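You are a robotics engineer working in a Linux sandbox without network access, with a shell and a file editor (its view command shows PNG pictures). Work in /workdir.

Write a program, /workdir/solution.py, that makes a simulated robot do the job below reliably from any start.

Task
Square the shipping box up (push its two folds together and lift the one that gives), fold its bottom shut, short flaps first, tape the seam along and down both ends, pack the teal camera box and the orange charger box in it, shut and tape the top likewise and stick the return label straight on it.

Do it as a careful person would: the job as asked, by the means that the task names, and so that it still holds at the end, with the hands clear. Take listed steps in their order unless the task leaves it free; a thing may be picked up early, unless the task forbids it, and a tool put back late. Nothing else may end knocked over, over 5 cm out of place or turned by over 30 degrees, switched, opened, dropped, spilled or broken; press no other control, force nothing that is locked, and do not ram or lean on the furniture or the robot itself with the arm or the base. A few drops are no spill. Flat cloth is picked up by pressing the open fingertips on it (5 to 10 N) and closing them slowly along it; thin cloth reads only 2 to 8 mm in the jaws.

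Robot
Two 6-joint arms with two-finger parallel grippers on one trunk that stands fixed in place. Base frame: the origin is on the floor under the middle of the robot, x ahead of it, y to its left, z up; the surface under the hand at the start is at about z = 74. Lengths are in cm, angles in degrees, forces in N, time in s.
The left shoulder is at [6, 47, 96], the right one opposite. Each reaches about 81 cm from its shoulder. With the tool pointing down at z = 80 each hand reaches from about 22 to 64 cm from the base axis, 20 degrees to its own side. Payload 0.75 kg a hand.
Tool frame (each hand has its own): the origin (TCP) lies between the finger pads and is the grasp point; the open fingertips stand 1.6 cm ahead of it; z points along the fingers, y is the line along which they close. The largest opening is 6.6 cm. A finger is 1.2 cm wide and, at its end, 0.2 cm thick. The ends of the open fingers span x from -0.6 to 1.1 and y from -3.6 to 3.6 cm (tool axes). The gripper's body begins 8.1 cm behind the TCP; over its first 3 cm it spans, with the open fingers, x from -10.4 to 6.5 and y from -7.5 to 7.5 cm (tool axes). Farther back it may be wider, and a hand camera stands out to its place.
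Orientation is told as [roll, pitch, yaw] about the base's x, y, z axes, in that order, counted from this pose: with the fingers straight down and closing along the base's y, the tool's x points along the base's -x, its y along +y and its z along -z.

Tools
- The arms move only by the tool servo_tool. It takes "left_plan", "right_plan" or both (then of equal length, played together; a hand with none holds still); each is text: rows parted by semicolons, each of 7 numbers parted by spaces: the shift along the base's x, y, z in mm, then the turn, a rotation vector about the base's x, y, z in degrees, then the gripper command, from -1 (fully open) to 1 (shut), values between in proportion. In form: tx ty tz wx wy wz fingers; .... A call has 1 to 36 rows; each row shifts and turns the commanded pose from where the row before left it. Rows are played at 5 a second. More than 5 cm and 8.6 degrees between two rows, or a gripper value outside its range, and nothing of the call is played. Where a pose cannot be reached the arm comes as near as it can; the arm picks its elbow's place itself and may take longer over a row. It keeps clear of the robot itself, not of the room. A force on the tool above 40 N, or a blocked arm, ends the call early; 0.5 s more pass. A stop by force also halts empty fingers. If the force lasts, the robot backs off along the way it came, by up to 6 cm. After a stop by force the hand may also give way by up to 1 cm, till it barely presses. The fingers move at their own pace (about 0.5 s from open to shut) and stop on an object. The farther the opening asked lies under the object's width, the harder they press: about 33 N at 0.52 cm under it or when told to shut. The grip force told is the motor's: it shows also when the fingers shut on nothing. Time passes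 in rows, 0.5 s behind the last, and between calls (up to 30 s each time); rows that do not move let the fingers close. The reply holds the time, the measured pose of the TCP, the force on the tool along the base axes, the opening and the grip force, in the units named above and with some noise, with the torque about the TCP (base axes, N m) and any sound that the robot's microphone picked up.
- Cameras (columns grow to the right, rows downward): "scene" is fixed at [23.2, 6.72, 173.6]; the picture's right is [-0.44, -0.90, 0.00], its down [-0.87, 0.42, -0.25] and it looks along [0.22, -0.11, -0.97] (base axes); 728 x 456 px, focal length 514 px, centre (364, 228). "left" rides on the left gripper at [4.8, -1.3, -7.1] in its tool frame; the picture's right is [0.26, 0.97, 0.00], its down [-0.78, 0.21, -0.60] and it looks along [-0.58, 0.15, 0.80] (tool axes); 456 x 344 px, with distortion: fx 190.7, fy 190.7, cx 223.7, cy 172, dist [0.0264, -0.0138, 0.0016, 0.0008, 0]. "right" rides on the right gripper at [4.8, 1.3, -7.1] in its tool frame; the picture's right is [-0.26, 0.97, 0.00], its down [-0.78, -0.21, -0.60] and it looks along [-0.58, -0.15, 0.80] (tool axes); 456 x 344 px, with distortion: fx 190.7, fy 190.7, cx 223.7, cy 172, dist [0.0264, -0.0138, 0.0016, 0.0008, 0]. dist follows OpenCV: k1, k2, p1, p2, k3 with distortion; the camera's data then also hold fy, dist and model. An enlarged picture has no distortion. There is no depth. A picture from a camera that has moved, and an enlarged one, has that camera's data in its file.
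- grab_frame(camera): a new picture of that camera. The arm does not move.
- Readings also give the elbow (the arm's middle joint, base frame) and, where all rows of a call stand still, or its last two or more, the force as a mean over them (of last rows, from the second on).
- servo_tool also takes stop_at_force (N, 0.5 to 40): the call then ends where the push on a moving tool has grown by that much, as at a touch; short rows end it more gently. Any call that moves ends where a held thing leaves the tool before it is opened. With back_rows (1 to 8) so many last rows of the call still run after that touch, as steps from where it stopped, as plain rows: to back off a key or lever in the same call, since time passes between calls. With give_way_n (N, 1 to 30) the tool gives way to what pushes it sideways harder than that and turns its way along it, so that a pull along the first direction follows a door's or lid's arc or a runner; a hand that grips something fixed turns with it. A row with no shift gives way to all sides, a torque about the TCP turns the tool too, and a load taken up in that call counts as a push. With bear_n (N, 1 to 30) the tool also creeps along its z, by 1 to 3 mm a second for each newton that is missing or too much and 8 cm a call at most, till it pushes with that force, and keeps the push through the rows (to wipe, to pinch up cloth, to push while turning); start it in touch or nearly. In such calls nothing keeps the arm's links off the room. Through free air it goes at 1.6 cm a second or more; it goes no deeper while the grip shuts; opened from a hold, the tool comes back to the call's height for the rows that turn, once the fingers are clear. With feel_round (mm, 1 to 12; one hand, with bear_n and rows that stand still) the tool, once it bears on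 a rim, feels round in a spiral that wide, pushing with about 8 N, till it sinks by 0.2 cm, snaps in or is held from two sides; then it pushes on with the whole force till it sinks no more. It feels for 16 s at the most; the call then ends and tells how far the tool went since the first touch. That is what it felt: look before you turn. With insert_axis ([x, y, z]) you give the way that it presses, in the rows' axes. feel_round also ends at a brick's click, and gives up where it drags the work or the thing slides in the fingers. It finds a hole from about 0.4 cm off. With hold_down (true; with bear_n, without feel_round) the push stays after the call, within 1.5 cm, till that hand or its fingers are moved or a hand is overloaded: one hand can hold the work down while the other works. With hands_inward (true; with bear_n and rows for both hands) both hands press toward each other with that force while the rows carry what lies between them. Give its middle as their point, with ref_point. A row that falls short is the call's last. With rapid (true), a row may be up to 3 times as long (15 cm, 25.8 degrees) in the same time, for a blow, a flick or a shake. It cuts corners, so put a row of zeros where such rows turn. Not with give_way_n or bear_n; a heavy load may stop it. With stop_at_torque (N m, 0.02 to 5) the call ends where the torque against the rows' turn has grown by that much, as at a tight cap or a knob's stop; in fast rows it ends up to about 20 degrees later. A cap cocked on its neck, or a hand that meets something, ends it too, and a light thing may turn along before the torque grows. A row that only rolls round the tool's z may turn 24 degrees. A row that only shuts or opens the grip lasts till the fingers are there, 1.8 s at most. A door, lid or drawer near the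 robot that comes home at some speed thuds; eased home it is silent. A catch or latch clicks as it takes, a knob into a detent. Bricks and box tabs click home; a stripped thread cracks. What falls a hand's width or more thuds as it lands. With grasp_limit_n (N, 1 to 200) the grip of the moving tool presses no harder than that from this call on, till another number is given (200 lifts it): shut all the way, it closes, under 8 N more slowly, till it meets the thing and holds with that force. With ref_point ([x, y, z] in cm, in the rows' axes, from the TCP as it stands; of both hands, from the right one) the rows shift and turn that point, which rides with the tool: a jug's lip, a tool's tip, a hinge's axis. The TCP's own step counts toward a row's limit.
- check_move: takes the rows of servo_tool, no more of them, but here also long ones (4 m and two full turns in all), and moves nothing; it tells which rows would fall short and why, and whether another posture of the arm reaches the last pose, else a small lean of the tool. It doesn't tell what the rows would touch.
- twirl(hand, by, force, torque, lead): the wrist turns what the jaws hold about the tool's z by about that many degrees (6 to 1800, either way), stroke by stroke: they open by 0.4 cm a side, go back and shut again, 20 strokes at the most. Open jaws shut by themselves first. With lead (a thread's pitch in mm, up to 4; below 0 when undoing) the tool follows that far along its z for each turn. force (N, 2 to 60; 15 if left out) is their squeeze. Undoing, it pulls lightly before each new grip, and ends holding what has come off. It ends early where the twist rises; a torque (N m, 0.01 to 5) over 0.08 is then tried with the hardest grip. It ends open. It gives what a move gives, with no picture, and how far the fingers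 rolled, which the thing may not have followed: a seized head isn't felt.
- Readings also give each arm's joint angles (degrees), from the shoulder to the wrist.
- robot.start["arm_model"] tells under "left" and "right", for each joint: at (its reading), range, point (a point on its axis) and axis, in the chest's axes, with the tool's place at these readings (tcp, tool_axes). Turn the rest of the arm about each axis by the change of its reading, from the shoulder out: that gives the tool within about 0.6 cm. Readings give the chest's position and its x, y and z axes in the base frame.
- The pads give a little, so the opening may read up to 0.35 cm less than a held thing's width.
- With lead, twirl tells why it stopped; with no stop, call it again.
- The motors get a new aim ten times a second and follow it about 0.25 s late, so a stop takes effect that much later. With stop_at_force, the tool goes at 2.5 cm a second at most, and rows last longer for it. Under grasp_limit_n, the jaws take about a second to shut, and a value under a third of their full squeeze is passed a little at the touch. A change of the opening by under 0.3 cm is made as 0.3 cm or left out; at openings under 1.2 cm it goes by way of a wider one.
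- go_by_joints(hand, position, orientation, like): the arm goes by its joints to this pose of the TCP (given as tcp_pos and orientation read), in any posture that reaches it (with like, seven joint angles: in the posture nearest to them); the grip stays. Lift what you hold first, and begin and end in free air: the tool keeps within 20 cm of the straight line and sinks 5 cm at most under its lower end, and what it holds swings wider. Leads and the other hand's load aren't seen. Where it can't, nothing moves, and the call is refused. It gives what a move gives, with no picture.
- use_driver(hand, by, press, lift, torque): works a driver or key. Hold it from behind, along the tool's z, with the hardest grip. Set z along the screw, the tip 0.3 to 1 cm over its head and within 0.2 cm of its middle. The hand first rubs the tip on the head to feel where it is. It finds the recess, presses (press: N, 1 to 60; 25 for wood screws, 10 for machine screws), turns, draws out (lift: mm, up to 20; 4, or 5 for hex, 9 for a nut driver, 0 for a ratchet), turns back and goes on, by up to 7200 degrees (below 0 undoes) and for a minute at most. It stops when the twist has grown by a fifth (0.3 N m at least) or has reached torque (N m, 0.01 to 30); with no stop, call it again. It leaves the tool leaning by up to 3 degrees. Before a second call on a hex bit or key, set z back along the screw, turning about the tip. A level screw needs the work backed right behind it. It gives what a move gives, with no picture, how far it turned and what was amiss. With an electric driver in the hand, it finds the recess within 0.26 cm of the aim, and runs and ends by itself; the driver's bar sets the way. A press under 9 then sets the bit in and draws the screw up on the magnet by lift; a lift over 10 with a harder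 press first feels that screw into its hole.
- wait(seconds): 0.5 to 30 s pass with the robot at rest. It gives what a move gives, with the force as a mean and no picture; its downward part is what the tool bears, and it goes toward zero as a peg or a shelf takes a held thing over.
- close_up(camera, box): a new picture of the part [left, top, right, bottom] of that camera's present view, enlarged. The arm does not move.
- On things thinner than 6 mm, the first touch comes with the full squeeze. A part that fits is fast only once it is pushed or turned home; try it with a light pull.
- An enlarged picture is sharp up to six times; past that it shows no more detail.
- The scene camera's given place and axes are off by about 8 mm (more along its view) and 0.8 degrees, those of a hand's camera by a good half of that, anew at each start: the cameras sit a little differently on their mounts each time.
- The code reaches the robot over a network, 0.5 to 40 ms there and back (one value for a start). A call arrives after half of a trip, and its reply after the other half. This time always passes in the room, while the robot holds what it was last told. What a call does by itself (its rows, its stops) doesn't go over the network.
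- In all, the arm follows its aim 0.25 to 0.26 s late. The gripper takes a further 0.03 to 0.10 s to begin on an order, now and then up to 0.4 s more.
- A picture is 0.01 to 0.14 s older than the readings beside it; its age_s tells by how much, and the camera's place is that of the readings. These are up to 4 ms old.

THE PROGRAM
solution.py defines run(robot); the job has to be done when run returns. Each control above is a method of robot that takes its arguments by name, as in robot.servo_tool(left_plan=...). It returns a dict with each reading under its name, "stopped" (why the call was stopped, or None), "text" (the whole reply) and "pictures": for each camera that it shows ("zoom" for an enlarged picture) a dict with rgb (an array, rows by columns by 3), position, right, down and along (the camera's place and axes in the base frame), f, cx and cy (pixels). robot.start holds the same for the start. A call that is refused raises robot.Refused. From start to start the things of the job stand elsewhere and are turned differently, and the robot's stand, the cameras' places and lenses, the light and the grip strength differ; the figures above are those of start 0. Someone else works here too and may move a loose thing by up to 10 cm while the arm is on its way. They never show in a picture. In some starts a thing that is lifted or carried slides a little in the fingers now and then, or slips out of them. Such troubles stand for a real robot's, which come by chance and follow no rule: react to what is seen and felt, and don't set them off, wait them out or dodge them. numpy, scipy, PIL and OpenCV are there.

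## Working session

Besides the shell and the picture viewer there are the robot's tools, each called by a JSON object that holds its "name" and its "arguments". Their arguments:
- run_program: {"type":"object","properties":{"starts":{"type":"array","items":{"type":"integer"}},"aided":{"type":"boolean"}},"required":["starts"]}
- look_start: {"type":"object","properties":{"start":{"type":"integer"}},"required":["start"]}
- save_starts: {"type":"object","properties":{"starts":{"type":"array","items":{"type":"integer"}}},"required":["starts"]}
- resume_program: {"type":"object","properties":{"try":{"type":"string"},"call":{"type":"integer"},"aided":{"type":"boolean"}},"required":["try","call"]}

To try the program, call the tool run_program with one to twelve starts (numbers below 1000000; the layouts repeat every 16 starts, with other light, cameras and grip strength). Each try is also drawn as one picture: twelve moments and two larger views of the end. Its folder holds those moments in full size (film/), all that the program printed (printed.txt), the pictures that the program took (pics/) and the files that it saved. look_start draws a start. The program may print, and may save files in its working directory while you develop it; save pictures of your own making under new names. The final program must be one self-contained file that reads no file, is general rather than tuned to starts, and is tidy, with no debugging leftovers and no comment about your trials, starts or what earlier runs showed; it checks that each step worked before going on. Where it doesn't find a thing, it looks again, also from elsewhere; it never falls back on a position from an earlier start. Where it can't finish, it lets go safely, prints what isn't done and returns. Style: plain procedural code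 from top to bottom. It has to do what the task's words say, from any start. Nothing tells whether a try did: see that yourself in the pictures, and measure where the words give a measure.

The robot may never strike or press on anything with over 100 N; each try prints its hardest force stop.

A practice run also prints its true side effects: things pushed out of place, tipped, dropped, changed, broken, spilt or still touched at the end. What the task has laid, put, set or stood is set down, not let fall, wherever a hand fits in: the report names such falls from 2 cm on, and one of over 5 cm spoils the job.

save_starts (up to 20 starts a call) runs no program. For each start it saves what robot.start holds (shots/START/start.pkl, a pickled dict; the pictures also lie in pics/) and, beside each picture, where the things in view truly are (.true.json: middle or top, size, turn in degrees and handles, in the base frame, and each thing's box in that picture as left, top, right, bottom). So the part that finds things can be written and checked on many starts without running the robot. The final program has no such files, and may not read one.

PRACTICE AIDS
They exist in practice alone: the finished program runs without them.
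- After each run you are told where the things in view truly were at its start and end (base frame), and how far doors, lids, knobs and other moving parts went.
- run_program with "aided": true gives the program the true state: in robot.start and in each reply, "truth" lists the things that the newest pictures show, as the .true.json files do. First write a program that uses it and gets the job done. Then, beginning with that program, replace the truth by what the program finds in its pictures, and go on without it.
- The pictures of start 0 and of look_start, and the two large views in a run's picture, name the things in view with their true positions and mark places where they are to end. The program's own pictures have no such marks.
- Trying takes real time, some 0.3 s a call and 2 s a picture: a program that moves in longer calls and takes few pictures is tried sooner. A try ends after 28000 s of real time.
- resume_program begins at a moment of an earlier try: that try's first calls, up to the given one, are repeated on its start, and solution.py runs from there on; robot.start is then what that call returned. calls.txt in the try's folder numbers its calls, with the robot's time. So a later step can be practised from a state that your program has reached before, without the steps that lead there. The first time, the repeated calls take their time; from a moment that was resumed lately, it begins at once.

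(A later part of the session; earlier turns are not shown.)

```bash
cd /workdir; cat dev/steps.py
```

```text
TAKE, GRASP = turn(Y, 97), turn(Y, 94)      # the tool's axes in those of the tape gun: as it lies, as it hangs
HOLD = np.array([.8, -1.7, -6.5])           # the TCP in the gun's axes
NOSE = GRASP.T @ ([0, -5, 14] - HOLD)       # the gun's roller in the tool's axes
ON_FLAPS, UPRIGHT = 18.1, 10.3              # the height of the box's upper rim as it stands on its open flaps, and upright
CARD = (.1, .6)                             # what a pinched flap reads in the jaws


def lean(toward, degrees):
    """The way the fingers point when they lean by so much from straight down toward this level direction."""
    return toward * sin(degrees) - Z * cos(degrees)


def either_roll(hand, tips, z, **side):
    """Of the two ways to roll the tool about z, the one that suits these fingertip places better."""
    axes = tool(z, **side)
    return max((axes, axes @ np.diag([-1, -1, 1])),
               key=lambda a: min(posture(hand, [(at_tip(t, a), a) for t in tips])[1], 15) - 20 * a[2, 0])


def drag_flat(to, yaw):
    """Press on the flat box with both hands and slide it to its place; the left hand stays on it.

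    Where that hand doesn't reach the middle of the upper wall, it makes do with a nearer spot; tells whether it did reach."""
    c, u, v = frame()
    spin = turn(Z, wrap(yaw - bearing(u)))

    def pressing(hand, spot, toward, slant):
        axes = either_roll(hand, [c + spot, to + spin @ spot], lean(toward, slant), y=np.cross(toward, Z))
        return [(at_tip(place + m @ spot + up * Z, m @ axes), m @ axes)
                for place, m, up in ((c, np.eye(3), 10), (c, np.eye(3), 1.2), (to, spin, 1.2))]
    inward = unit((to - S['shoulder']['left']) * [1, 1, 0])
    choices = [pressing('left', spot, toward, 40) for spot, toward in ((-u, -u), (-u, inward), (7 * u - 2 * v, inward), (9 * u - 9 * v, inward))]
    ways = dict(left=max(choices, key=lambda way: min(posture('left', way)[1], 5)), right=pressing('right', 2 * v - 20 * u, u, 15))
    ready(**ways)
    still_there(BOX)
    move(**{hand: [(way[1][0] + 4 * Z, None, OPEN), (way[1][0] + 1.2 * Z,)] for hand, way in ways.items()}, step=2)
    heights = {hand: touch(hand)[2] for hand in HANDS}
    move(**{hand: [(None, None, None, -8 * Z), (np.append(way[2][0][:2], heights[hand]), way[2][1])] for hand, way in ways.items()},
         step=1.2, twist=3)
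    S['at'][BOX] = to, yaw
    go('right', push=FREE)
    move(right=[(S['goal']['right'][0] + 10 * Z,)], left=[(None, None, None, -20 * Z)])
    return ways['left'] is choices[0]


def pinning(c, u, v):
    """The poses in which the right fingertips come down on the lower long flap of the flat box."""
    pin = c - 8.3 * u - 8.3 * v
    ways = [[(at_tip(pin + off, axes), axes) for off in (5 * Z - 3 * v, 1.6 * Z, .4 * Z)]
            for slant in (42, 38, 35, 32, 29) for axes in [tool(lean(unit(v + .3 * u), slant), x=-u)]]
    return max(ways, key=lambda way: min(posture('right', way)[1], 3))[:2]


def bend_back_flap():
    """Wedge a finger under the upper long flap on the robot's side and bend it back till it stands up by itself."""
    c, u, v = frame()
    edge, hinge = c - 16 * u - 13.1 * v, c - 16 * u - 5.1 * v + .9 * Z

    def wedging(point, slant):
        axes = tool(lean(v, slant), x=-u)
        return at_tip(point, axes) + 3.3 * axes[:, 1] * np.sign(axes[2, 1]), axes
    slant = max((50, 46, 42, 38, 34, 30), key=lambda slant: min(posture('right', [wedging(edge - 1.2 * v + up * Z, slant) for up in (6, -.4)])[1], 3))
    at, axes = lambda point: wedging(point, slant)[0], wedging(edge, slant)[1]
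    ready(right=[(at(edge - 8 * u + 15 * Z), axes), (at(edge), axes), (at(edge + 12 * v + 6 * Z), axes), *pinning(c, u, v)])
    move(right=[(at(edge - 1.2 * v + 6 * Z), None, OPEN), (at(edge - 1.2 * v + 1.2 * Z),)], step=2)
    down = touch('right')
    off = Z * (down - at(edge))[2]
    move(right=[(down + .7 * Z,), (down + .2 * Z,), (down + .2 * Z + 2.3 * v,)], step=.4)
    move(right=[(down + .9 * Z + 2.3 * v,), (down + Z + 3.7 * v,)], step=.3)
    arc = lambda a: at(hinge + 6 * (Z * sin(a) - v * cos(a))) + off
    move(right=[(arc(a),) for a in range(10, 161, 10)], step=1.1)
    call('wait', seconds=3)
    move(right=[(arc(a),) for a in (140, 120, 100, 80)] + [(arc(60) - 3 * v,)], step=2)
    S['box']['flaps'] = (0, 0, -88, 0)


def crack_walls():
    """Pin the lower flap and lift the upper wall by its flap, so that the stiff new creases give."""
    c, u, v = frame()
    way, hold = pinning(c, u, v), c - 7 * u - 5.4 * v + 6.8 * Z
    if long_flaps()['left'] > -55:
        bend_back_flap()
    else:
        ready(right=[(way[0][0] + 8 * Z, way[0][1]), *way])
    move(right=[(None, None, SHUT), *way], step=2)
    touch('right')
    go('right', push=-20 * Z)
    go('left', push=FREE)
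    shift('left', 10 * Z + 6 * u)
    axes = either_roll('left', [hold], lean(-u, 45), y=v)
    move(left=[(hold - 7 * axes[:, 2], axes, gap(5)), (hold,)], step=2)
    pinch('left', *CARD, 'the flap')
    lifted = lambda a: (hold + 16 * (u * (1 - cos(a)) + Z * sin(a)),)
    move(left=[lifted(a) for a in (5, 10, 20, 30, 45)], step=1.2)
    pinch('left', *CARD, 'the flap')
    go('right', push=FREE)
    move(right=[(S['goal']['right'][0] + Z,), (S['goal']['right'][0] - 4 * v + 5 * Z,)], step=2)
    move(left=[lifted(a) for a in (30, 20, 12)], step=1.5)
    set_grip('left', OPEN)
    move(left=[(S['goal']['left'][0] - 9 * S['goal']['left'][1][:, 2],)], right=[(S['goal']['right'][0] + 6 * Z,)])
    S['box']['wall'] = 10


def on_fold(knee, u, a, side, forked):
    """The right hand's pose on the rising fold, with the walls at angle a: forked over it, or behind it with the fingers' edges."""
    along = u * cos(a) - Z * sin(a)
    corner = knee - 16 * along - .45 * (u * sin(a) + Z * cos(a))
    if forked:
        tilt = 27 if a <= 90 else math.degrees(math.asin(.42 * sin(a)))
        axes = tool(lean(u, tilt), x=side * np.cross(u, Z))
        tip = corner + 2.5 * (axes[:, 2] if a < 90 - tilt else along) + 3.3 * (u * cos(tilt) + Z * sin(tilt))
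    else:
        axes = tool(lean(u, np.interp(a, (10, 45, 90), (20, -2, -24))), x=side * u)
        tip = corner + 2.2 * axes[:, 2] - (.85 * side + .25) * axes[:, 0]
    return at_tip(tip + max(S['table'] + .4 - tip[2], 0) * Z, axes), axes


def push_folds():
    """Push the box's two folds together, so that the right one rises: up to square, or if it is half up, so far past that it stays."""
    c, u, v = frame()
    forked, first = S['box']['wall'] > 27, max(S['box']['wall'] - 4, 6)
    angles = [first] + [a for a in range(16, 107 if forked else 89, 9) if a > first]
    slid = lambda a: (0 if forked else -5) * u * (cos(first) - cos(a))
    shove = lambda a: min(a / 4, 6) * unit((22 + 16 * cos(a)) * u - 16 * sin(a) * Z)
    shoving = lambda a, side, off=0.: on_fold(c - 11 * u + .35 * Z + slid(a) + off, u, a, side, forked)

    def stopping(a, side, off=0.):
        axes = tool(lean(unit(.15 * v - u), np.interp(a, (50, 106), (28, 49))), x=side * v)
        return at_tip(c + 11.2 * u + slid(a) + off, axes), axes
    rights = {side: [shoving(first, side, 12 * Z - 3 * u)] + [shoving(a, side) for a in (*angles, 131 if forked else 88)] for side in (-1, 1)}
    lefts = {side: [stopping(first, side, 16 * Z + 4 * u)] + [stopping(a, side) for a in angles] for side in (-1, 1)}
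    right, left = (max(ways, key=lambda side: min(posture(hand, ways[side])[1], 4)) for hand, ways in (('right', rights), ('left', lefts)))
    ready(right=rights[right], left=lefts[left])
    still_there(BOX)
    move(left=[(*stopping(first, left, 1.5 * u + 8 * Z), SHUT), stopping(first, left, 1.5 * u + 1.2 * Z)],
         right=[(*shoving(first, right, 5 * Z - 3 * u), OPEN), shoving(first, right, 2 * Z - 3 * u)], step=2)
    low = ((touch('left') - stopping(first, left)[0])[2] + (0 if forked else .25)) * Z
    go('right', *shoving(first, right, float(forked) * Z - 2 * u))
    for k in range(0, len(angles), 3):
        move(right=[(*shoving(a, right), None, shove(a)) for a in angles[k:k + 3]],
             left=[(*stopping(a, left, low), None, -(shove(a) @ u) * u - forked * Z) for a in angles[k:k + 3]], step=1.)
    S['at'][BOX], S['box']['wall'] = (c + slid(90), bearing(u)), 78 if forked else 40
    away = [(None, None, None, FREE), stopping(angles[-1], left, 3 * u + 7 * Z), stopping(70, left, 16 * u + 14 * Z)]
    if forked:
        go('right', push=2 * u - 8 * Z)
        move(left=away)
        move(right=[(*shoving(a, right), None, u - 6 * Z) for a in (115, 124, 131)], step=1.)
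    call('wait', seconds=25 if forked else 5)
    move(right=[(*shoving(a, right), None, FREE) for a in (range(120, 60, -10) if forked else range(80, 20, -10))], step=1.5)
    move(right=[(S['goal']['right'][0] + 8 * Z - 4 * u,)], left=None if forked else away)


def stand_up(to, yaw):
    """Pinch the right short flap of the lying box and roll the box onto its far end."""
    c, u, v = frame()
    spin, wall = wrap(yaw - bearing(u)), S['box']['wall']
    hold, heel = c - 10.8 * u - 10.2 * v + 11 * (Z * sin(wall) - u * cos(wall)), c + 13.1 * v - 8 * u * cos(wall)

    def rolled(axes, a, up=0.):
        m = turn(Z, spin * a / 90) @ turn(u, a)
        return heel + (to - 8 * heading(yaw - 90) - heel) * a / 90 + up * Z + m @ (hold - heel), m @ axes

    def way(axes):
        return [(hold - 7 * axes[:, 2] + 6 * Z - 8 * u, axes), (hold - 6 * axes[:, 2], axes)] + [rolled(axes, a, 1.) for a in range(0, 91, 10)]
    axes = max((turn(v, 90 - wall) @ tool(lean(v, slant), x=side * Z) for side in (-1, 1) for slant in (60, 56, 52, 48)),
               key=lambda axes: min(posture('right', way(axes))[1], 4))
    ready(right=way(axes))
    still_there(BOX)
    move(right=[(hold - 6 * axes[:, 2], None, OPEN), (hold,)], step=2)
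    pinch('right', *CARD, 'the short flap')
    move(right=way(axes)[2:], step=1.5, twist=4)
    S['at'][BOX], S['box']['rim'] = (to, yaw), ON_FLAPS
    move(right=[rolled(axes, 90, -.2)], step=.4)
    set_grip('right', gap(4))
    pos, axes = S['goal']['right']
    go('right', pos + 6 * Z, leaning('right', pos + 6 * Z + TIP * axes[:, 2], axes))


def crease_short_flaps(to, yaw):
    """Pinch both short flaps, pull the box square in its place, and bend them in so far that they keep it square."""
    (c, u, _), rim, flaps = frame(), S['box']['rim'], S['box']['flaps']
    first, skew, spin = dict(zip(HANDS, flaps[1::2])), S['box']['wall'] - 90, wrap(yaw - bearing(u))

    def holding(hand, part, a, back=0., up=0.):
        along = turn(Z, spin * part) @ u
        across = turn(Z, skew * (1 - part)) @ np.cross(along, Z)
        m = turn(across, SIDE[hand] * a)
        axes = tool(lean(-SIDE[hand] * across, 50 if hand == 'left' else 36), x=Z)
        hinge = c + (to - c) * part + SIDE[hand] * 11.2 * along + (2.7 + SIDE[hand] * .5) * across + (rim + up) * Z
        return hinge + m @ (6 * Z - back * axes[:, 2]), m @ axes
    ways = {hand: [holding(hand, 0, a, 7), holding(hand, 0, a)] + [holding(hand, *place, 0, up) for *place, up in
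                                                                   ((0, a, .4), (1, a, .4), (1, a, 0), *((1, k, 0) for k in (10, 20, 32)))]
            for hand, a in first.items()}
    ready(**ways)
    still_there(BOX)
    move(**{hand: [(None, None, OPEN), way[1]] for hand, way in ways.items()}, step=2)
    move(**{hand: [(None, None, SHUT)] * 4 for hand in HANDS})
    for hand in HANDS:
        pinch(hand, *CARD, 'a short flap')
    move(**{hand: way[2:5] for hand, way in ways.items()}, step=.7, twist=3)
    S['at'][BOX] = to, yaw
    for k in (5, 6, 7):
        move(**{hand: [(*way[k], None, -3 * SIDE[hand] * heading(yaw))] for hand, way in ways.items()}, step=.4, twist=3)
    call('wait', seconds=3)
    S['box'].update(wall=90, flaps=(flaps[0], 18, flaps[2], 18))
    move(**{hand: [(*holding(hand, 1, 18), None, FREE), *[(None, None, gap(4))] * 3, holding(hand, 1, 18, 7)] for hand in HANDS}, step=1.5, twist=4)


def on_short_flap(hand, c, u, rim, a, off=0., hold=False):
    """The pose and push of a hand whose shut fingertips bear on its short flap at angle a, or stand off it.

    A hand that is to hold the flap ends near the hinge and leant back, out of the long flaps' way."""
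    out = SIDE[hand] * u
    if hold:
        a = min(a, 124)
        radius, slant = np.interp(a, (0, 40, 100), (7, 6, 4.3)), np.interp(a, (0, 100), (30, 44))
    else:
        radius, slant = np.interp(a, (0, 40, 90), (7, 6, 5.5)), np.interp(a, (0, 90, 150), (30, 22, 0) if hand == 'left' else (8, 12, 0))
    outer = out * cos(a) + Z * sin(a)
    tip = c + 11.2 * out + (2.5 + .7 * hold) * np.cross(u, Z) + (rim - .3) * Z + radius * (Z * cos(a) - out * sin(a)) + (.6 + off) * outer
    axes = tool(lean(-out, slant), x=-out)
    if hand == 'right':
        axes = turn(u, -np.interp(a, (0, 80, 120), (28, 12, 0))) @ axes
    axes = leaning(hand, tip, axes)
    return at_tip(tip, axes), axes, None, -outer * (0 if off else np.interp(a, (0, 12, 40, 90), (2, 6, 5, 3)))


def fold_short_flaps(hold):
    """Push both short flaps in at once, so far down into the box that they spring back to about level.

    With hold, the near flap meets what is packed before that, and the left hand stays on it."""
    (c, u, _), rim, flaps = frame(), S['box']['rim'], S['box']['flaps']
    first = dict(zip(HANDS, np.clip(flaps[1::2], 0, 90)))
    at = lambda hand, a, off=0.: on_short_flap(hand, c, u, rim, max(a, first[hand]), off, hold and hand == 'left')
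    angles = range(0, 151, 10)
    ready(**{hand: [(at(hand, 0, 4)[0] + 3 * Z, at(hand, 0, 7)[1])] + [at(hand, a) for a in angles] for hand in HANDS})
    still_there(BOX)
    move(**{hand: [(*at(hand, 0, 4)[:2], SHUT), at(hand, 0, 1)] for hand in HANDS}, step=1.5)
    for part in (angles[:4], angles[4:10], angles[10:]):
        move(**{hand: [at(hand, a) for a in part] for hand in HANDS}, step=.7)
    S['box']['flaps'] = (flaps[0], 96, flaps[2], 96)
    call('wait', seconds=20)
    move(**{hand: [at(hand, a, .1) for a in (140, 120, 100, 90)] + [at(hand, 90, 6), at(hand, 80, 10)]
            for hand in HANDS[hold:]}, step=1.5)
    if hold:
        go('left', push=-11 * Z)


def on_long_flap(hand, c, u, rim, a, off=0.):
    """The pose and push of a hand whose shut fingertips bear on its long flap at angle a, or stand off it."""
    out = SIDE[hand] * np.cross(u, Z)
    axes = tool(lean(unit(-out - .1 * u), np.interp(a, (-45, 40), (75, 55))), x=-Z)
    radius, outer = np.interp(a, (-40, 0, 40, 90), (6.2, 6.8, 6.4, 5.7)), out * cos(a) + Z * sin(a)
    along = np.interp(a, (30, 80), (2, 5.5 if hand == 'left' else 0))
    tip = c + along * u + 8.2 * out + rim * Z + radius * (Z * cos(a) - out * sin(a)) + (.4 + off) * outer
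    return at_tip(tip, axes), axes, None, -outer * (0 if off else np.interp(a, (-40, 0, 80, 90), (1, 2, 4, 10)))


def push_long_flap(hand, rest):
    """Push a long flap down from where it rests, and stay on it."""
    c, u, v = frame()
    at = lambda a, off=0.: on_long_flap(hand, c, u, S['box']['rim'], a, off)
< truncated lines 263-300 >
...= long_flaps()
    if angles['right'] < 35:
        fold_short_flaps(True)
    push_long_flap('right', angles['right'])
    if not parked('left'):
        pos, axes = S['goal']['left']
        move(left=[(None, None, None, FREE), (pos - 5 * axes[:, 2] + Z,), (pos - 12 * axes[:, 2] + 4 * Z,)], step=1.)
    push_long_flap('left', angles['left'])
    hold_seam()


def carry(to, yaw):
    """Pinch the right short flap of the empty, open box and stand the box elsewhere."""
    c, u, v = frame()
    spin, hold = wrap(yaw - bearing(u)), -11.2 * u - 2 * v + (S['box']['rim'] + 4.5) * Z

    def carried(axes, part, up=0.):
        m = turn(Z, spin * part)
        return c + (to - c) * part + m @ hold + up * Z, m @ axes
    axes = max((tool(lean(v, 22), y=side * u) for side in (1, -1)),
               key=lambda axes: posture('right', [carried(axes, part) for part in (0, .3, .6, 1)])[1])
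    way = [carried(axes, part, 1.2) for part in np.linspace(0, 1, 7)]
    ready(right=[(c + hold - 8 * axes[:, 2], axes), *way])
    still_there(BOX)
    move(right=[(None, None, OPEN), carried(axes, 0)], step=2)
    pinch('right', *CARD, 'the short flap')
    move(right=way, step=1.2, twist=4)
    S['at'][BOX] = to, yaw
    move(right=[carried(axes, 1, -.2)], step=.4)
    set_grip('right', gap(4))
    shift('right', -8 * S['goal']['right'][1][:, 2])


def spread_long_flaps(to, yaw, most=None):
    """Slide the box to its place by its long flaps; with most, bend them outward so far, so that a hand fits in between."""
    angles = long_flaps()
    far = {hand: min(a, most or a) for hand, a in angles.items()}
    rest = {hand: .55 * far[hand] + .45 * a for hand, a in angles.items()}
    at = pinch_long_flaps(far, to, yaw)
    move(**{hand: [at(hand, a) for a in (*np.linspace(angles[hand], far[hand], 5), *np.linspace(far[hand], rest[hand], 3))]
            for hand in HANDS}, step=.6, twist=4)
    S['box']['flaps'] = (rest['right'], S['box']['flaps'][1], rest['left'], S['box']['flaps'][3])
    move(**{hand: [(None, None, gap(4.5))] * 3 + [at(hand, rest[hand], 7)] for hand in HANDS}, step=2)


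def long_flaps():
    return dict(left=S['box']['flaps'][2], right=S['box']['flaps'][0])


def pinching(hand, c, u, rim, style, a, back=0.):
    """The pose in which a hand has its long flap, standing at angle a, between the fingers."""
    roll, slant = style
    m, axes = turn(u, -SIDE[hand] * a), tool(lean(-u, slant), x=roll * u)
    return c + (3 + 3.5 * SIDE[hand]) * u + SIDE[hand] * 8.2 * np.cross(u, Z) + rim * Z + m @ (5.5 * Z - back * axes[:, 2]), m @ axes


def pinch_long_flaps(then, to, yaw):
    """Pinch long flaps and slide the box to its place, ready to bend them to these angles.

    Gives a function for a hand's pose there, with its flap at some angle."""
    (c, u, _), rim, angles = frame(), S['box']['rim'], long_flaps()
    styles, ways, spin = {}, {}, wrap(yaw - bearing(u))
    for hand in then:
        choices = {style: [pinching(hand, c, u, rim, style, angles[hand], 7)]
                   + [pinching(hand, c + (to - c) * part, turn(Z, spin * part) @ u, rim + up, style, angles[hand])
                      for part, up in ((0, 0), (0, .5), (.5, .5), (1, .5), (1, 0))]
                   + [pinching(hand, to, heading(yaw), rim, style, a) for a in np.linspace(angles[hand], then[hand], 5)]
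                   for style in ((1, 28), (-1, 28), (1, 12), (-1, 12))}
        styles[hand] = max(choices, key=lambda style: posture(hand, choices[style])[1])
        ways[hand] = choices[styles[hand]]
    ready(**ways)
    still_there(BOX)
    move(**{hand: [(None, None, OPEN), way[1]] for hand, way in ways.items()}, step=2)
    move(**{hand: [(None, None, SHUT)] * 4 for hand in ways})
    for hand in ways:
        pinch(hand, *CARD, 'a long flap')
    if len(ways) == 2:
        move(**{hand: way[2:6] for hand, way in ways.items()}, step=.7, twist=3)
    S['at'][BOX] = to, yaw
    return lambda hand, a, back=0.: pinching(hand, to, heading(yaw), rim, styles[hand], a, back)


def gun_axes(m, psi):
    """The gun's axes when it is drawn along m with its nose sloping down and back by psi."""
    return tool(-m * cos(psi) - Z * sin(psi), y=-m * sin(psi) + Z * cos(psi))


def take_gun():
    """Grip the lying gun by its handle and raise it over its nose till it hangs; gives the way that the hand went."""
    (g, a, _), m = see(GUN, ('scene', 'right'), ('right',)), frame()[1]
    g, lying = g + 2.9 * Z, tool(a, y=np.cross(Z, a))
    nose = np.array([[x, -5 + 1.3 * sin(k), 14 + 1.3 * cos(k)] for x in (2.9, -2.5) for k in range(0, 360, 30)])
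    foot = g + lying @ [0, -5, 14]

    def raised(part):
        _, axes = between((g, lying), (g, gun_axes(m, 75)), part)
        pos = foot - 12 * part * X + max(-42 - foot[1], 0) * part ** 2 * Y + axes @ (HOLD - [0, -5, 14])
        pos[2] = S['table'] - ((nose - HOLD) @ axes[2]).min() + .2 * part
        return pos, axes @ TAKE
    way = [raised(k / 10) for k in range(11)]
    start, axes = way[0]
    ready(right=[(start + 12 * Z, axes), *way])
    still_there(GUN, 'scene', 'right')
    move(right=[(start - 5 * axes[:, 2], None, OPEN), (start,)], step=1.5)
    pinch('right', 2.3, 3.5, 'the tape gun')
    S['held'] = 'right'
    for part in (way[:3], way[3:6], way[6:]):
        move(right=part, step=1.2, twist=4)
    S['load']['right'] = (5.5, GRASP.T @ -HOLD, NOSE)
    shift('right', 12 * Z, step=1.5)
    return way


def tape_seam():
    """Draw the gun up the far wall, along the seam and down the near wall; tells whether the tape ran all the way.

    The roller presses on a wall when the hand is rolled on past the gun's slope, so that the handle wedges in the jaws."""
    (c, m, v), rim, aim, steer, sounds = frame(), S['box']['rim'] + .2, 0., 0., ['']

    def at(s, z, psi, push=FREE, cant=0.):
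        axes = gun_axes(m, psi) @ GRASP
        return c + s * m + steer * v + (rim + z) * Z - axes @ NOSE, axes @ turn(Z, cant), None, push

    def roller():
        pos, axes = pose('right')
        gaping = max(S['now']['right_width'] - width, 0)
        torque = (axes.T @ S['now']['right_wrist_torque'])[2]
        return np.array([m, v, Z]) @ (pos + axes @ turn(Z, math.copysign(gaping * (50 - 31 * gaping), torque)) @ NOSE - c - rim * Z)

    def draw(*way, step=.4):
        nonlocal steer
        S['heard'] = ''
        move(right=[at(*place) for place in way], step=step, twist=3)
        steer = np.clip(steer + .5 * (aim - roller()[1]), aim - 2, aim + 2)
        sounds[-1] += S['heard']
        return S['heard']

    def wedge(s, z, psi, side):
        """Roll the hand on till the tape takes; gives the roll that holds it there, or None."""
        for cant in side * np.arange(0, most, 3.5):
            if 'rip' in draw((s, z, psi, 4.5 * side * m, cant)):
                return cant + 3 * side
        return None
    pos, axes = at(-14.8, -3.7, 78)[:2]
    move(right=[(pos - 14 * v, axes), (pos,)], step=1.5, twist=4)
    width, most = S['now']['right_width'], np.interp(S['now']['right_grasp_force'], (18, 33), (29, 15))
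    for aim in (0, -1.4, 1.4, 0):
        steer = aim
        draw((-14.3, -3.7, 78))
        draw((-13.2, -3.7, 78))
        cant = wedge(-12.65, -3.7, 78, 1)
        if cant is not None:
            break
        draw((-12.65, -3.7, 78), (-14.3, -3.7, 78))
    else:
        raise Amiss('the tape does not take')
    for k, z in enumerate((-5.2, -3, -1.2, .2)):
        draw((-12.65, z, 78, 4.5 * m, cant + k))
    draw((-12.65, .4, 78, 3 * m))
    edge = roller()[0] + 1.3
    sounds.append('')
    for high in (3.6, 4.4, 5.2):
        draw((edge - 1.3, high, 78, m), (edge + 2.2, high, 78))
        if roller()[0] > edge + .7:
            break
    draw((edge + 2.2, 2, 78), (edge + 2.2, 2, 78, -7 * Z))
    draw((edge + 5, 2, 78, -8 * Z))
    held = S['goal']['left'][0]
    aside = held + (5.7 - (held - c) @ v) * v
    if np.linalg.norm(aside - held) > 2:
        move(left=[(None, None, None, FREE), (held + 1.7 * Z,), (aside + 1.7 * Z,), (aside,), (None, None, None, -8 * Z)], step=.7)
    for s, psi in ((-2, 72), (2, 64), (6, 52), (9.5, 38)):
        draw((s, 2, psi, -7.5 * Z), step=.5)
    level = roller()[2]
    for s in np.arange(10.1, 15.7, .6):
        draw((s, 2, 38, -7 * Z))
        if roller()[2] < level - .8:
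            break
    sounds.append('')
    draw((14, -1.5, 36), (13.2, -1.5, 36))
    cant = wedge(12.65, -1.8, 36, -1) or -most
    for k, z in enumerate((-3.4, -5)):
        draw((12.65, z, 36, -4.5 * m, cant - k))
    for psi in range(42, 73, 5):
        if 'snap' in draw((12.65, -5, psi, -4.5 * m, cant)):
            break
    move(right=[at(12.65, -5, psi), at(14.5, -5, psi), at(14.5, 5, 62)], step=1.)
    S['sounds'] = sounds
    return 'snap' not in sounds[0] + sounds[1] and sounds[1].count('rip') >= 6 and 'rip' in sounds[2]


def return_gun(way):
    """Lay the gun down the way that it was raised."""
    pos, axes = way[-1]
    move(right=[(S['goal']['right'][0] - 16 * Y,), (pos + 8 * Z, axes), (pos + 1.5 * Z,)], step=2, twist=5)
    S['load']['right'] = EMPTY
    move(right=way[::-1], step=1.2, twist=4)
    set_grip('right', OPEN)
    S['held'] = None
    shift('right', 12 * Z)


def turn_over(to):
    """Hold the box between both hands by its long walls and roll it half round, its open end swinging toward the robot."""
    c, u, v = frame()
    corners = np.array([side * 11.2 * u + z * Z for side in (1, -1) for z in (-11.5, 6.8)])

    def holding(hand, a, out=0., up=0.):
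        m, tilt = turn(v, a), np.interp(a, (0, 180), (13, -13))
        axes = turn(v, a + 20) @ tool(-SIDE[hand] * v * cos(tilt) - Z * sin(tilt), x=Z)
        return at_tip(c + (to - c) * a / 180 + (up - (corners @ m[2]).min()) * Z + SIDE[hand] * (8.2 + out) * v, axes), axes
    ways = {hand: [holding(hand, a, 0, .8) for a in range(0, 181, 10)] for hand in HANDS}
    ready(**{hand: [holding(hand, 0, 3, 8), *way] for hand, way in ways.items()})
    still_there(BOX)
    move(**{hand: [(*holding(hand, 0, 2), OPEN), holding(hand, 0, 1)] for hand in HANDS}, step=2)
    move(**{hand: [holding(hand, 0), (None, None, None, -10 * SIDE[hand] * v)] for hand in HANDS}, step=.4)
    for part in (slice(0, 5), slice(5, 10), slice(10, 15), slice(15, 19)):
        move(**{hand: way[part] for hand, way in ways.items()}, step=1.2, twist=5)
    S['at'][BOX], S['box'] = (to, bearing(u)), dict(rim=UPRIGHT, wall=90, flaps=FLAT)
    move(**{hand: [holding(hand, 180, 0, -.7)] for hand in HANDS}, step=.4)
    move(**{hand: [(None, None, None, FREE), holding(hand, 180, 1.5), holding(hand, 180, 2, 6), holding(hand, 180, 7, 14)] for hand in HANDS}, step=1.2)


def holding_item(name, place, along, tilt, up=0., cant=0.):
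    """The left hand's pose on a small box that stands at this place, with the hand's camera toward along."""
    pos, axes = place + (S['size'][name][2] - .3 + up) * Z, turn(along, cant) @ tool(lean(-along, tilt), x=along)
    return pos, leaning('left', pos + TIP * axes[:, 2], axes, 12 if up > 8 else 3)


def move_item(name, tilts, lift, drop):
    """Take a small box by its long sides, lift it so high, and set it down by the way that drop gives for the hand's tilt."""
    place, along, _ = frame(name)
    ways = [[holding_item(name, place, side * along, tilt, up) for up in (9, 0, lift)] + drop(tilt) for tilt in tilts for side in (1, -1)]
    way = max(ways, key=lambda way: min(posture('left', way)[1], 15) - 60 * abs(way[1][1][2, 1]))
    ready(left=way)
    move(left=[(way[1][0] + 4.5 * Z, way[1][1], OPEN)], step=2)
    still_there(name, 'scene', 'left')
    move(left=way[1:2], step=.8)
    pinch('left', S['size'][name][1] - .6, S['size'][name][1] + .3, 'the ' + name)
    S['held'] = 'left'
    move(left=[(way[1][0] + 3 * Z,), *way[2:4]], step=2, twist=6)
    move(left=way[4:-1], step=1.2)
    go('left', way[-1][0] + Z, way[-1][1], step=.7)
    touch('left', reach=3)
    set_grip('left', gap(S['size'][name][1] + .8))
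    S['held'] = None
    move(left=way[-2:2:-1], step=1.5)


def set_aside(name, to, yaw):
    move_item(name, (14, 24, 34), 10, lambda tilt: [holding_item(name, to, heading(yaw), tilt, up) for up in (10, 3, 0)])
    S['at'][name] = to, yaw


def pack(name, slot, cant):
    """Set a small box down crosswise in the shipping box, so far along from its middle, the hand canted away from the wall."""
    c, u, v = frame()
    move_item(name, (14,), 19, lambda tilt: [holding_item(name, c + s * u - v + .7 * Z, v, tilt, up + 2.5 * sin(cant), cant)
                                             for s, up in ((slot / 2, 19), (slot / 2, 12), (slot / 2, 5), (slot, 5), (slot, 0))])
    S['at'][name] = c + slot * u - v + .7 * Z, bearing(v)


def holding_label(tip, along, tilt, roll):
    """The left hand's pose with its fingertips at tip on a label that leaves them toward along, sloping down by tilt."""
    ahead = along * cos(tilt) - Z * sin(tilt)
    normal = along * sin(tilt) + Z * cos(tilt)
    axes = tool(turn(normal, -24) @ ahead, y=roll * normal)
    return at_tip(tip, axes), axes


def take_label():
    """Pinch the label where it overhangs the feeder and peel it off; gives the hand's roll."""
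    (g, along, _), (c, u, v) = frame(LABEL), frame()
    tab = g + 7.5 * Z - 4.1 * along
    ways = {roll: [holding_label(tab - back * along + up * Z, along, 25, roll) for back, up in ((7, 8), (4, 0), (0, 0), (1, 4.5), (2, 10), (6, 16))]
            + [holding_label(c + 2 * u - 4 * v + up * Z, -u, tilt, roll) for up, tilt in ((23, 25), (13, 40))] for roll in (1, -1)}
    roll = max(ways, key=lambda roll: posture('left', ways[roll])[1])
    way = ways[roll]
    ready(left=way)
    move(left=[(*way[1], gap(3.5))], step=2)
    still_there(LABEL, 'scene', 'left')
    move(left=[way[2]], step=.6)
    set_grip('left', SHUT, 4)
    move(left=way[3:6], step=.7)
    return roll


def stick_label(roll):
    """Lay the label on the right long flap, far end first, pin it there, let go of it and pat it down."""
    c, u, v = frame()
    middle, axes = c + (UPRIGHT + .2) * Z - 4.2 * v, tool(lean(unit(v + .3 * u), 35), x=-Z)
    held = lambda s, up, tilt=40: holding_label(middle + s * u + up * Z, -u, tilt, roll)
    on = lambda s, across, up=0., push=0.: (at_tip(middle + s * u + across * v + (up + .2) * Z, axes), axes, SHUT, -push * Z)
    ready(right=[on(-4, -6, 12), on(-5, 0), on(5, 0)])
    move(left=[held(1.2, 12, 25)], step=1.5, twist=4)
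    move(left=[held(1.2, 6.3, 28), held(2, 5, 30), held(2.7, 3.7, 35), held(3.3, 2.5)], step=.4, twist=2)
    move(right=[on(-4.3, 0, 2), on(-4.3, 0), on(-4.3, 0, 0, 5)], step=1)
    set_grip('left', gap(1.5))
    move(left=[held(7, 3.5), held(11, 8)], step=.5)
    park('left')
    move(right=[on(-4.3, 0), on(-4.3, 0, 1.5)], step=.7)
    for across in (0, 2.3, -2.3):
        move(right=[on(s, across, up, push) for s in np.linspace(-4.6, 4.6, 3 if across else 5)
                    for up, push in ((1.5, 0), (0, 0), (0, 8), (0, 8), (0, 8), (0, 0), (1.5, 0))], step=.8)
    shift('right', 8 * Z - 5 * v)
```

```bash
cd /workdir; cat dev/job.py; cat dev/dbg.py; cat dev/once.py dev/all.py
```

```text
FLAT_HEADINGS = (96, 90, 84)


# ---------------------------------------------------------------- the job

def room_for(wish, yaws, clear, borne, wrists=()):
    """The box's place and heading, near those wished for, at which there is room for a piece of work.

    Given in the box's axes are points that have to stay clear, to lie on the table, and to be reached by the left wrist."""
    places = np.append(wish, S['table']) + grid(14, .5)

    def costs(yaw):
        at = lambda points: places[:, None] + np.reshape(points, (-1, 3)) @ [heading(yaw), heading(yaw - 90), Z]
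        x, y, z = np.moveaxis(at(clear) - S['table'] * Z, -1, 0)
        lacks = (x + 1.5 - S['foot'](y) - .7 * z, (2 - apart(at(clear), LABEL)) * (z < 9), (1.5 - apart(at(clear), GUN)) * (z < 7),
                 (21 - x) * (z < 10), S['near'] + 1 - at(borne)[..., 0], np.linalg.norm(at(wrists) - S['shoulder']['left'], axis=-1) - 57)
        return np.linalg.norm(places[:, :2] - wish, axis=1) + .3 * abs(yaw - yaws[0]) + 6 * sum(lack.max(1, initial=0) for lack in lacks)
    yaw = min(yaws, key=lambda yaw: costs(yaw).min())
    return places[costs(yaw).argmin()], yaw


def rectangle(length, width, z):
    return [(i * length / 2, j * width / 2, z) for i, j in ((1, 1), (1, 0), (1, -1), (0, -1), (-1, -1), (-1, 0), (-1, 1), (0, 1))]


def standing_room(wish, yaw, clear=(), wrists=()):
    return room_for(wish, (yaw,), rectangle(22.4, 16.4, 0) + list(clear), rectangle(22.4, 8, 0), wrists)


def expect(good, trouble):
    if not good:
        raise Amiss(trouble)


def off_by(name, to, yaw):
    """How far a thing is from this pose, with 3 degrees counting as a centimetre."""
    return max(np.linalg.norm((S['at'][name][0] - to)[:2]), abs(wrap(S['at'][name][1] - yaw, 180)) / 3)


def see_item(name):
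    return see(name, ('scene', 'left'), ('left',), turns=90)


def make_room():
    """Set the small boxes aside where they are in the way of the work."""
    for name in sorted(SIZES, key=lambda name: -S['at'][name][0][1]):
        c, u, v = see_item(name)
        length, width, _ = S['size'][name]
        if c[1] - abs(u[1]) * length / 2 - abs(v[1]) * width / 2 < 22:
            places = np.array([(x, y, S['table']) for x in np.arange(max(S['near'] + 5, 30), 52) for y in np.arange(28, 40)])
            spots = places[:, None] + rectangle(width, length, 0)
            room = np.minimum.reduce([apart(spots, TEAL if name == ORANGE else ORANGE).min(1) - 3, apart(spots, LABEL).min(1) - 5,
                                      S['far left'] - places[:, 1] - 7])
            to = places[np.argmin(np.linalg.norm(places[:, :2] - [36, 28], axis=1) + .3 * np.linalg.norm(places - c, axis=1)
                                  - 8 * np.minimum(room, 0))]
            set_aside(name, to, 90)
            see_item(name)
            expect(off_by(name, to, 90) < 4, 'the %s is not where it was to be set' % name)
    see_box()


def loosen_creases():
    """Slide the flat box to where both hands can work on it, and break in its creases."""
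    to, yaw = flat_room((43.5, -3), FLAT_HEADINGS, False)
    slide_flat(*flat_room(to[:2], (yaw, *FLAT_HEADINGS, 102, 108), True), stay=True)
    crack_walls()
    see_box()


def square_up():
    for _ in range(3):
        if S['box']['wall'] < 7:
            loosen_creases()
        if S['box']['wall'] < 20:
            c, yaw = S['at'][BOX]
            to, yaw = flat_room(c[:2], (np.clip(yaw, 84, 98), *FLAT_HEADINGS), False)
            if off_by(BOX, to, yaw) > 2.5:
                slide_flat(to, yaw)
        if S['box']['wall'] < 70:
            push_folds()
            see_box()
    expect(70 <= S['box']['wall'] <= 110, 'the box is not square')


def stand_box():
    if not S['box']['rim']:
        stand_up(*standing_room((39, -6), 90))
        see_box()
    to, yaw = standing_room((42, -6), 160)
    if off_by(BOX, to, yaw) > 4:
        carry(to, yaw)
        see_box()
    expect(off_by(BOX, to, yaw) < 5, 'the box does not stand in its place')


def fold_bottom_short_flaps():
    if max(S['box']['flaps'][1::2]) < 12:
        crease_short_flaps(*standing_room((42, -6), 160))
        see_box()
    if min(S['box']['flaps'][1::2]) < 86:
        fold_short_flaps(False)
        see_box()
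    expect(min(S['box']['flaps'][1::2]) >= 86, 'a short flap has sprung up')


def taping_place():
    rim = S['box']['rim']
    return standing_room((42, -11) if rim > UPRIGHT else (44, -11.5), 174, clear=[(-24, 0, rim + 6), (21, 0, 0)])


def tape():
    """With the left hand on the shut flaps, fetch the gun, tape the seam and put the gun back."""
    see_box(free=('right',))
    expect(long_flaps()['right'] >= 75, 'the long flaps are not shut')
    for tries in range(3):
        try:
            way = take_gun()
            break
        except Amiss as trouble:
            print('Trouble:', trouble)
            let_go('right')
    else:
        raise Amiss('the tape gun cannot be taken')
    try:
        taped = tape_seam() or tape_seam()
    finally:
        if S['held']:
            return_gun(way)
    move(left=[(None, None, None, FREE), (S['goal']['left'][0] + 4 * Z + 4 * frame()[2],)])
    see_box()
    expect(taped, 'the tape has not run all the way')
    expect(min(long_flaps().values()) >= 78, 'the tape does not hold the flaps')


def seal_bottom():
    shut_bottom(*taping_place())
    tape()


def turn_upright():
    if S['box']['rim'] > UPRIGHT:
        turn_over(standing_room((38, -8), S['at'][BOX][1], clear=[(-7.6, 21, 4), (-2, 22, 5), (13, 0, 0)])[0])
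        see_box()


def open_top():
    spread_long_flaps(*standing_room((S['near'] + 13, 1), 180, clear=[(15, 0, 0)], wrists=[(-1.1, 3.8, 24)]), -62)
    see_box()
    expect(max(long_flaps().values()) < -12, 'the long flaps stand in the way')


def pack_item(name, slot, cant):
    if not inside(name):
        see_item(name)
        pack(name, slot, cant)
        see_box()
        see(name, CAMERAS, (), 4, 20)
    expect(inside(name), 'the %s is not in the box' % name)


def inside(name):
    c, u, v = frame()
    return abs((S['at'][name][0] - c) @ u) < 10 and abs((S['at'][name][0] - c) @ v) < 6


def pack_teal():
    pack_item(TEAL, 4.8, 13)


def pack_orange():
    pack_item(ORANGE, -1.1, 0)


def seal_top():
    to, yaw = taping_place()
    if off_by(BOX, to, yaw) > 1.5:
        spread_long_flaps(to, yaw)
        see_box()
    shut_top()
    tape()


def put_label():
    see(LABEL, ('scene', 'left'), ('left',))
    stick_label(take_label())
    park(*HANDS)


JOB = ((survey, 'find the things'), (make_room, 'make room'), (loosen_creases, 'loosen the creases'), (square_up, 'square the box up'),
       (stand_box, 'stand it on end'), (fold_bottom_short_flaps, 'fold the short bottom flaps'), (seal_bottom, 'shut and tape the bottom'),
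       (turn_upright, 'turn the box over'), (open_top, 'open the top'), (pack_teal, 'pack the teal camera box'),
       (pack_orange, 'pack the orange charger box'), (seal_top, 'shut and tape the top'), (put_label, 'stick the label on'))


def attempt(step, times=4):
    """Try a step a few times, letting go and looking at the box anew after each trouble; tells whether it worked."""
    for tries in range(times):
        try:
            if tries:
                let_go()
                if step is not survey:
                    see_box()
            step()
            return True
        except (Amiss, S['robot'].Refused) as trouble:
            print('Trouble:', trouble)
    return False


def run(robot):
    begin(robot)
    for k, (step, _) in enumerate(JOB):
        if not attempt(step):
            print('Not done:', '; '.join(what for _, what in JOB[k:]))
            break
    attempt(let_go)


def flat_room(wish, yaws, creasing):
    """Where the flat box has room for its creases to be loosened, or for its folds to be pushed."""
    rim = [(11, 0, 0), (11, 6, 0), *((along, 13.1, 0) for along in (11, 2, -8, -18, -27))]
    if creasing:
        return room_for(wish, yaws, rim + [(-16, -21, 5)], [(-16, -14.3, 0)], [(7, -5.4, 21)])
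    return room_for(wish, yaws, rim + [(-30.5, 3.6, 0), (19, 5.5, 7), (19, 10, 8), (25, 1, 3), (-3, -19, 5)], [(-16, -5, 0)], [(12.9, 0, 17.7)])


def slide_flat(to, yaw, stay=False):
    """Slide the flat box to this place; with stay, the left hand goes on holding it there."""
    for near in (1.8, 2.2, 3):
        pinned = drag_flat(to, yaw) and stay
        if pinned:
            see_box(free=('right',))
            if off_by(BOX, to, yaw) < near:
                return
        let_go()
        see_box()
        if not stay and off_by(BOX, to, yaw) < near:
            return
    raise Amiss('the flat box does not slide to its place')
# ---- development helpers
import json, pickle, os, builtins, time, sys, re, traceback
np.set_printoptions(precision=2, suppress=True, linewidth=200)
D = {'n': 0}
_m = re.search(r'start(\d+)', os.getcwd()); START = int(_m.group(1)) if _m else 0
def print(*a, **k):
    with open('log.txt', 'a') as f: builtins.print(*a, file=f, **k)
def f1(v, n=1): return ' '.join(f'{x:.{n}f}' for x in v)
def where():
    skip = ('call', 'move', 'go', 'shift', 'set_grip', 'g', '<lambda>', '<listcomp>', '<genexpr>', 'where', 'attempt', 'run', 'exp', 'job', '<module>', 'glide')
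    fr = [f for f in traceback.extract_stack() if f.filename == where.__code__.co_filename and f.name not in skip]
    return '/'.join(f.name for f in fr[1:4] or fr) + (':%d' % fr[min(len(fr)-1, 1)].lineno if fr else '')
_call = call
def call(name, **kw):
    try: r = _call(name, **kw)
    except S['robot'].Refused as e:
        D['n'] += 1; print(f"[{D['n']}] REFUSED", name, str(e)[:100], where()); raise
    D['n'] += 1
    if 'truth' in r: D['truth'] = {t['name']: t for t in r['truth']}; D.setdefault('all', {}).update(D['truth'])
    if 'left_tcp_pos' in r:
        with open('data.jsonl', 'a') as f:
            f.write(json.dumps({'n': D['n'], 'name': name, 'by': where(), 'kw': {k: v for k, v in kw.items() if 'plan' not in k}, 'push': {h: np.array(S['push'][h]).tolist() for h in HANDS},
                                'pose': {h: pose(h)[0].tolist() for h in HANDS},
                                'goal': {h: [np.array(S['goal'][h][0]).tolist(), S['goal'][h][1].tolist()] for h in HANDS}, 'r': {k: v for k, v in r.items() if k not in ('pictures',)}})+'\n')
        for l in r['text'].split('\n'):
            if l and not l.startswith(('left_', 'right_', 'left joints', 'right joints', 'chest', 'clock', 'stops so', 'heard: rip')): print(f"[{D['n']}] >>", l[:150], '@', where())
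    if name == 'grab_frame': cv2.imwrite(f"p{D['n']:04d}_{kw['camera'][0]}.png", r['pictures'][kw['camera']]['rgb'][..., ::-1])
    return r
_look = look
def look(camera, point, radius):
    shot = _look(camera, point, radius)
    if shot:
        nm = f"p{D['n']:04d}_z{camera[0]}"; cv2.imwrite(nm+'.png', shot['rgb'][..., ::-1]); D['shots'] = D.get('shots', [])[-5:]+[nm]
        pickle.dump(({k: v for k, v in shot.items() if k != 'rgb'}, dict(truth=D.get('truth'), all=D.get('all'), tag=where(), point=point, S={k: S.get(k) for k in ('shoulder', 'offset', 'at', 'box', 'size', 'table', 'found', 'foot')})), open(nm+'.pkl', 'wb'))
        shot['name'] = nm
    return shot
def true_box():
    T = D.get('truth') or {}; s = ''
    if BOX in T:
        t = T[BOX]; s += f"c={f1(t['centre'])} yaw={t['yaw']:.0f} tilt={t['tilt']}"
    ab = {'left': 'L', 'right': 'R', 'front': 'F', 'back': 'K', 'wall': 'w', 'top': 't', 'bottom': 'b', 'flap': ''}
    return s+' '+' '.join(sorted((''.join(ab[w] for w in n.split()[2:])[::-1]+f"={t['now']:.0f}") for n, t in T.items() if 'now' in t and abs(t['now']) >= .5))
def true_of(name):
    if name == BOX: return true_box()
    t = (D.get('truth') or {}).get({GUN: 'red tape gun'}.get(name, name))
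    return t and f"{f1(t['centre'])} yaw={t['yaw']} tilt={t['tilt']}"
_locate = locate
def locate(*a, **k):
    r = D['located'] = _locate(*a, **k); return r
_find = find
def find(name, shots, *a, **k):
    ok = _find(name, shots, *a, **k); c, yaw, clear, seen = D['located']
    b = S['box']
    print(f"[{D['n']}] {'saw' if ok else 'MISS'} {name.split()[0]} {''.join(s['camera'][0] for s in shots)} {f1(c[:2])} {yaw:.0f} q={clear:.2f}/{seen:.2f}", f"w{b['wall']:.0f} f{f1(b['flaps'], 0)}" if name == BOX else '', '| T', true_of(name))
    return ok
_still = still_there
def still_there(name, *cameras):
    c = S['at'][name][0]; D['located'] = None
    try: _still(name, *cameras)
    finally:
        if D['located']:
            h, _, clear, seen = D['located']
            if clear < ENOUGH[name]+.03 or np.linalg.norm(h-c) > .5: print(f"[{D['n']}] still {name.split()[0]} d={f1((h-c)[:2])} q={clear:.2f}/{seen:.2f}")
def show(hands=HANDS, tag=''):
    r = S['now']
    for h in ([hands] if isinstance(hands, str) else hands):
        p, R = pose(h); c, Rc = S['goal'][h]
        print(f"[{D['n']}]{tag} {h[0].upper()} p={f1(p)} e={f1(p-c)} eR={f1(turn_between(Rc, R), 0)} F={f1(r[h+'_contact_force'], 0)} w={r[h+'_width']}")
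def snap(cam='scene'): return call('grab_frame', camera=cam)['pictures'][cam]
def tr(tag=''): print(f"[{D['n']}] T{tag}", true_box())
def mark(tag='end', quiet=False):
    pickle.dump(({k: v for k, v in S.items() if k not in ('robot', 'cameras', 'now')} | {'now': {k: v for k, v in S['now'].items() if k not in ('pictures', 'truth')}}, D), open(f'state_{tag}.pkl', 'wb'))
    if not quiet: print('MARK', tag, D['n'], 't=%.0f' % S['now']['clock'])
def marked(name):
    f = globals()[name]
    def g(*a, **k):
        D['count'] = D.get('count', {}); D['count'][name] = D['count'].get(name, 0)+1
        mark(f"{name}{D['count'][name]}", True); return f(*a, **k)
    globals()[name] = g
for _n in ('drag_flat bend_back_flap crack_walls push_folds stand_up carry crease_short_flaps fold_short_flaps shut_bottom shut_top push_long_flap hold_seam take_gun tape_seam return_gun '
           'turn_over spread_long_flaps pack set_aside take_label stick_label tape').split(): marked(_n)
_tape_seam = tape_seam
def tape_seam():
    ok = _tape_seam(); print(f"[{D['n']}] tape", ok, [(x.count('rip'), x.count('snap')) for x in S['sounds']], 'grip %.0f' % S['now']['right_grasp_force']); return ok
_room = room_for
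def room_for(*a, **k):
    r = _room(*a, **k); print('  room', f1(r[0][:2]), round(r[1])); return r
def init(robot):
    if RESUME:
        s, d = pickle.load(open(RESUME, 'rb')); S.update(s); D.update(d); S['robot'] = robot; S['cameras'] = pickle.load(open(D['cameras'], 'rb'))
    else:
        begin(robot); D['cameras'] = os.path.abspath('cameras.pkl'); pickle.dump(S['cameras'], open('cameras.pkl', 'wb')); D['truth'] = {t['name']: t for t in robot.start.get('truth', [])}
def job(first='survey', last='put_label', retry=4):
    names = [s.__name__ for s, _ in JOB]
    for step, _ in JOB[names.index(first):names.index(last)+1]:
        mark(step.__name__)
        if not retry: step()
        elif not attempt(step, retry): print('GAVE UP', step.__name__); break
        if step is survey: print('table %.2f near %.1f left %.1f foot %.1f' % (S['table'], S['near'], S['far left'], S['foot'](-10)))
    mark('end')
def run(robot):
    t = time.time()
    try: init(robot); exp(robot)
    except Exception:
        print('\n'.join(l.strip()[:150] for l in traceback.format_exc().split('\n')[-11:] if l.strip() and '^' not in l and '~' not in l)); mark('crash')
    print('real', round(time.time()-t))
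    _call('close_up', camera='scene', box=[0, 0, 24, 15])
def exp(robot):
    job(RESUME_AT or 'survey', retry=2)
def exp(robot):
    job()
```

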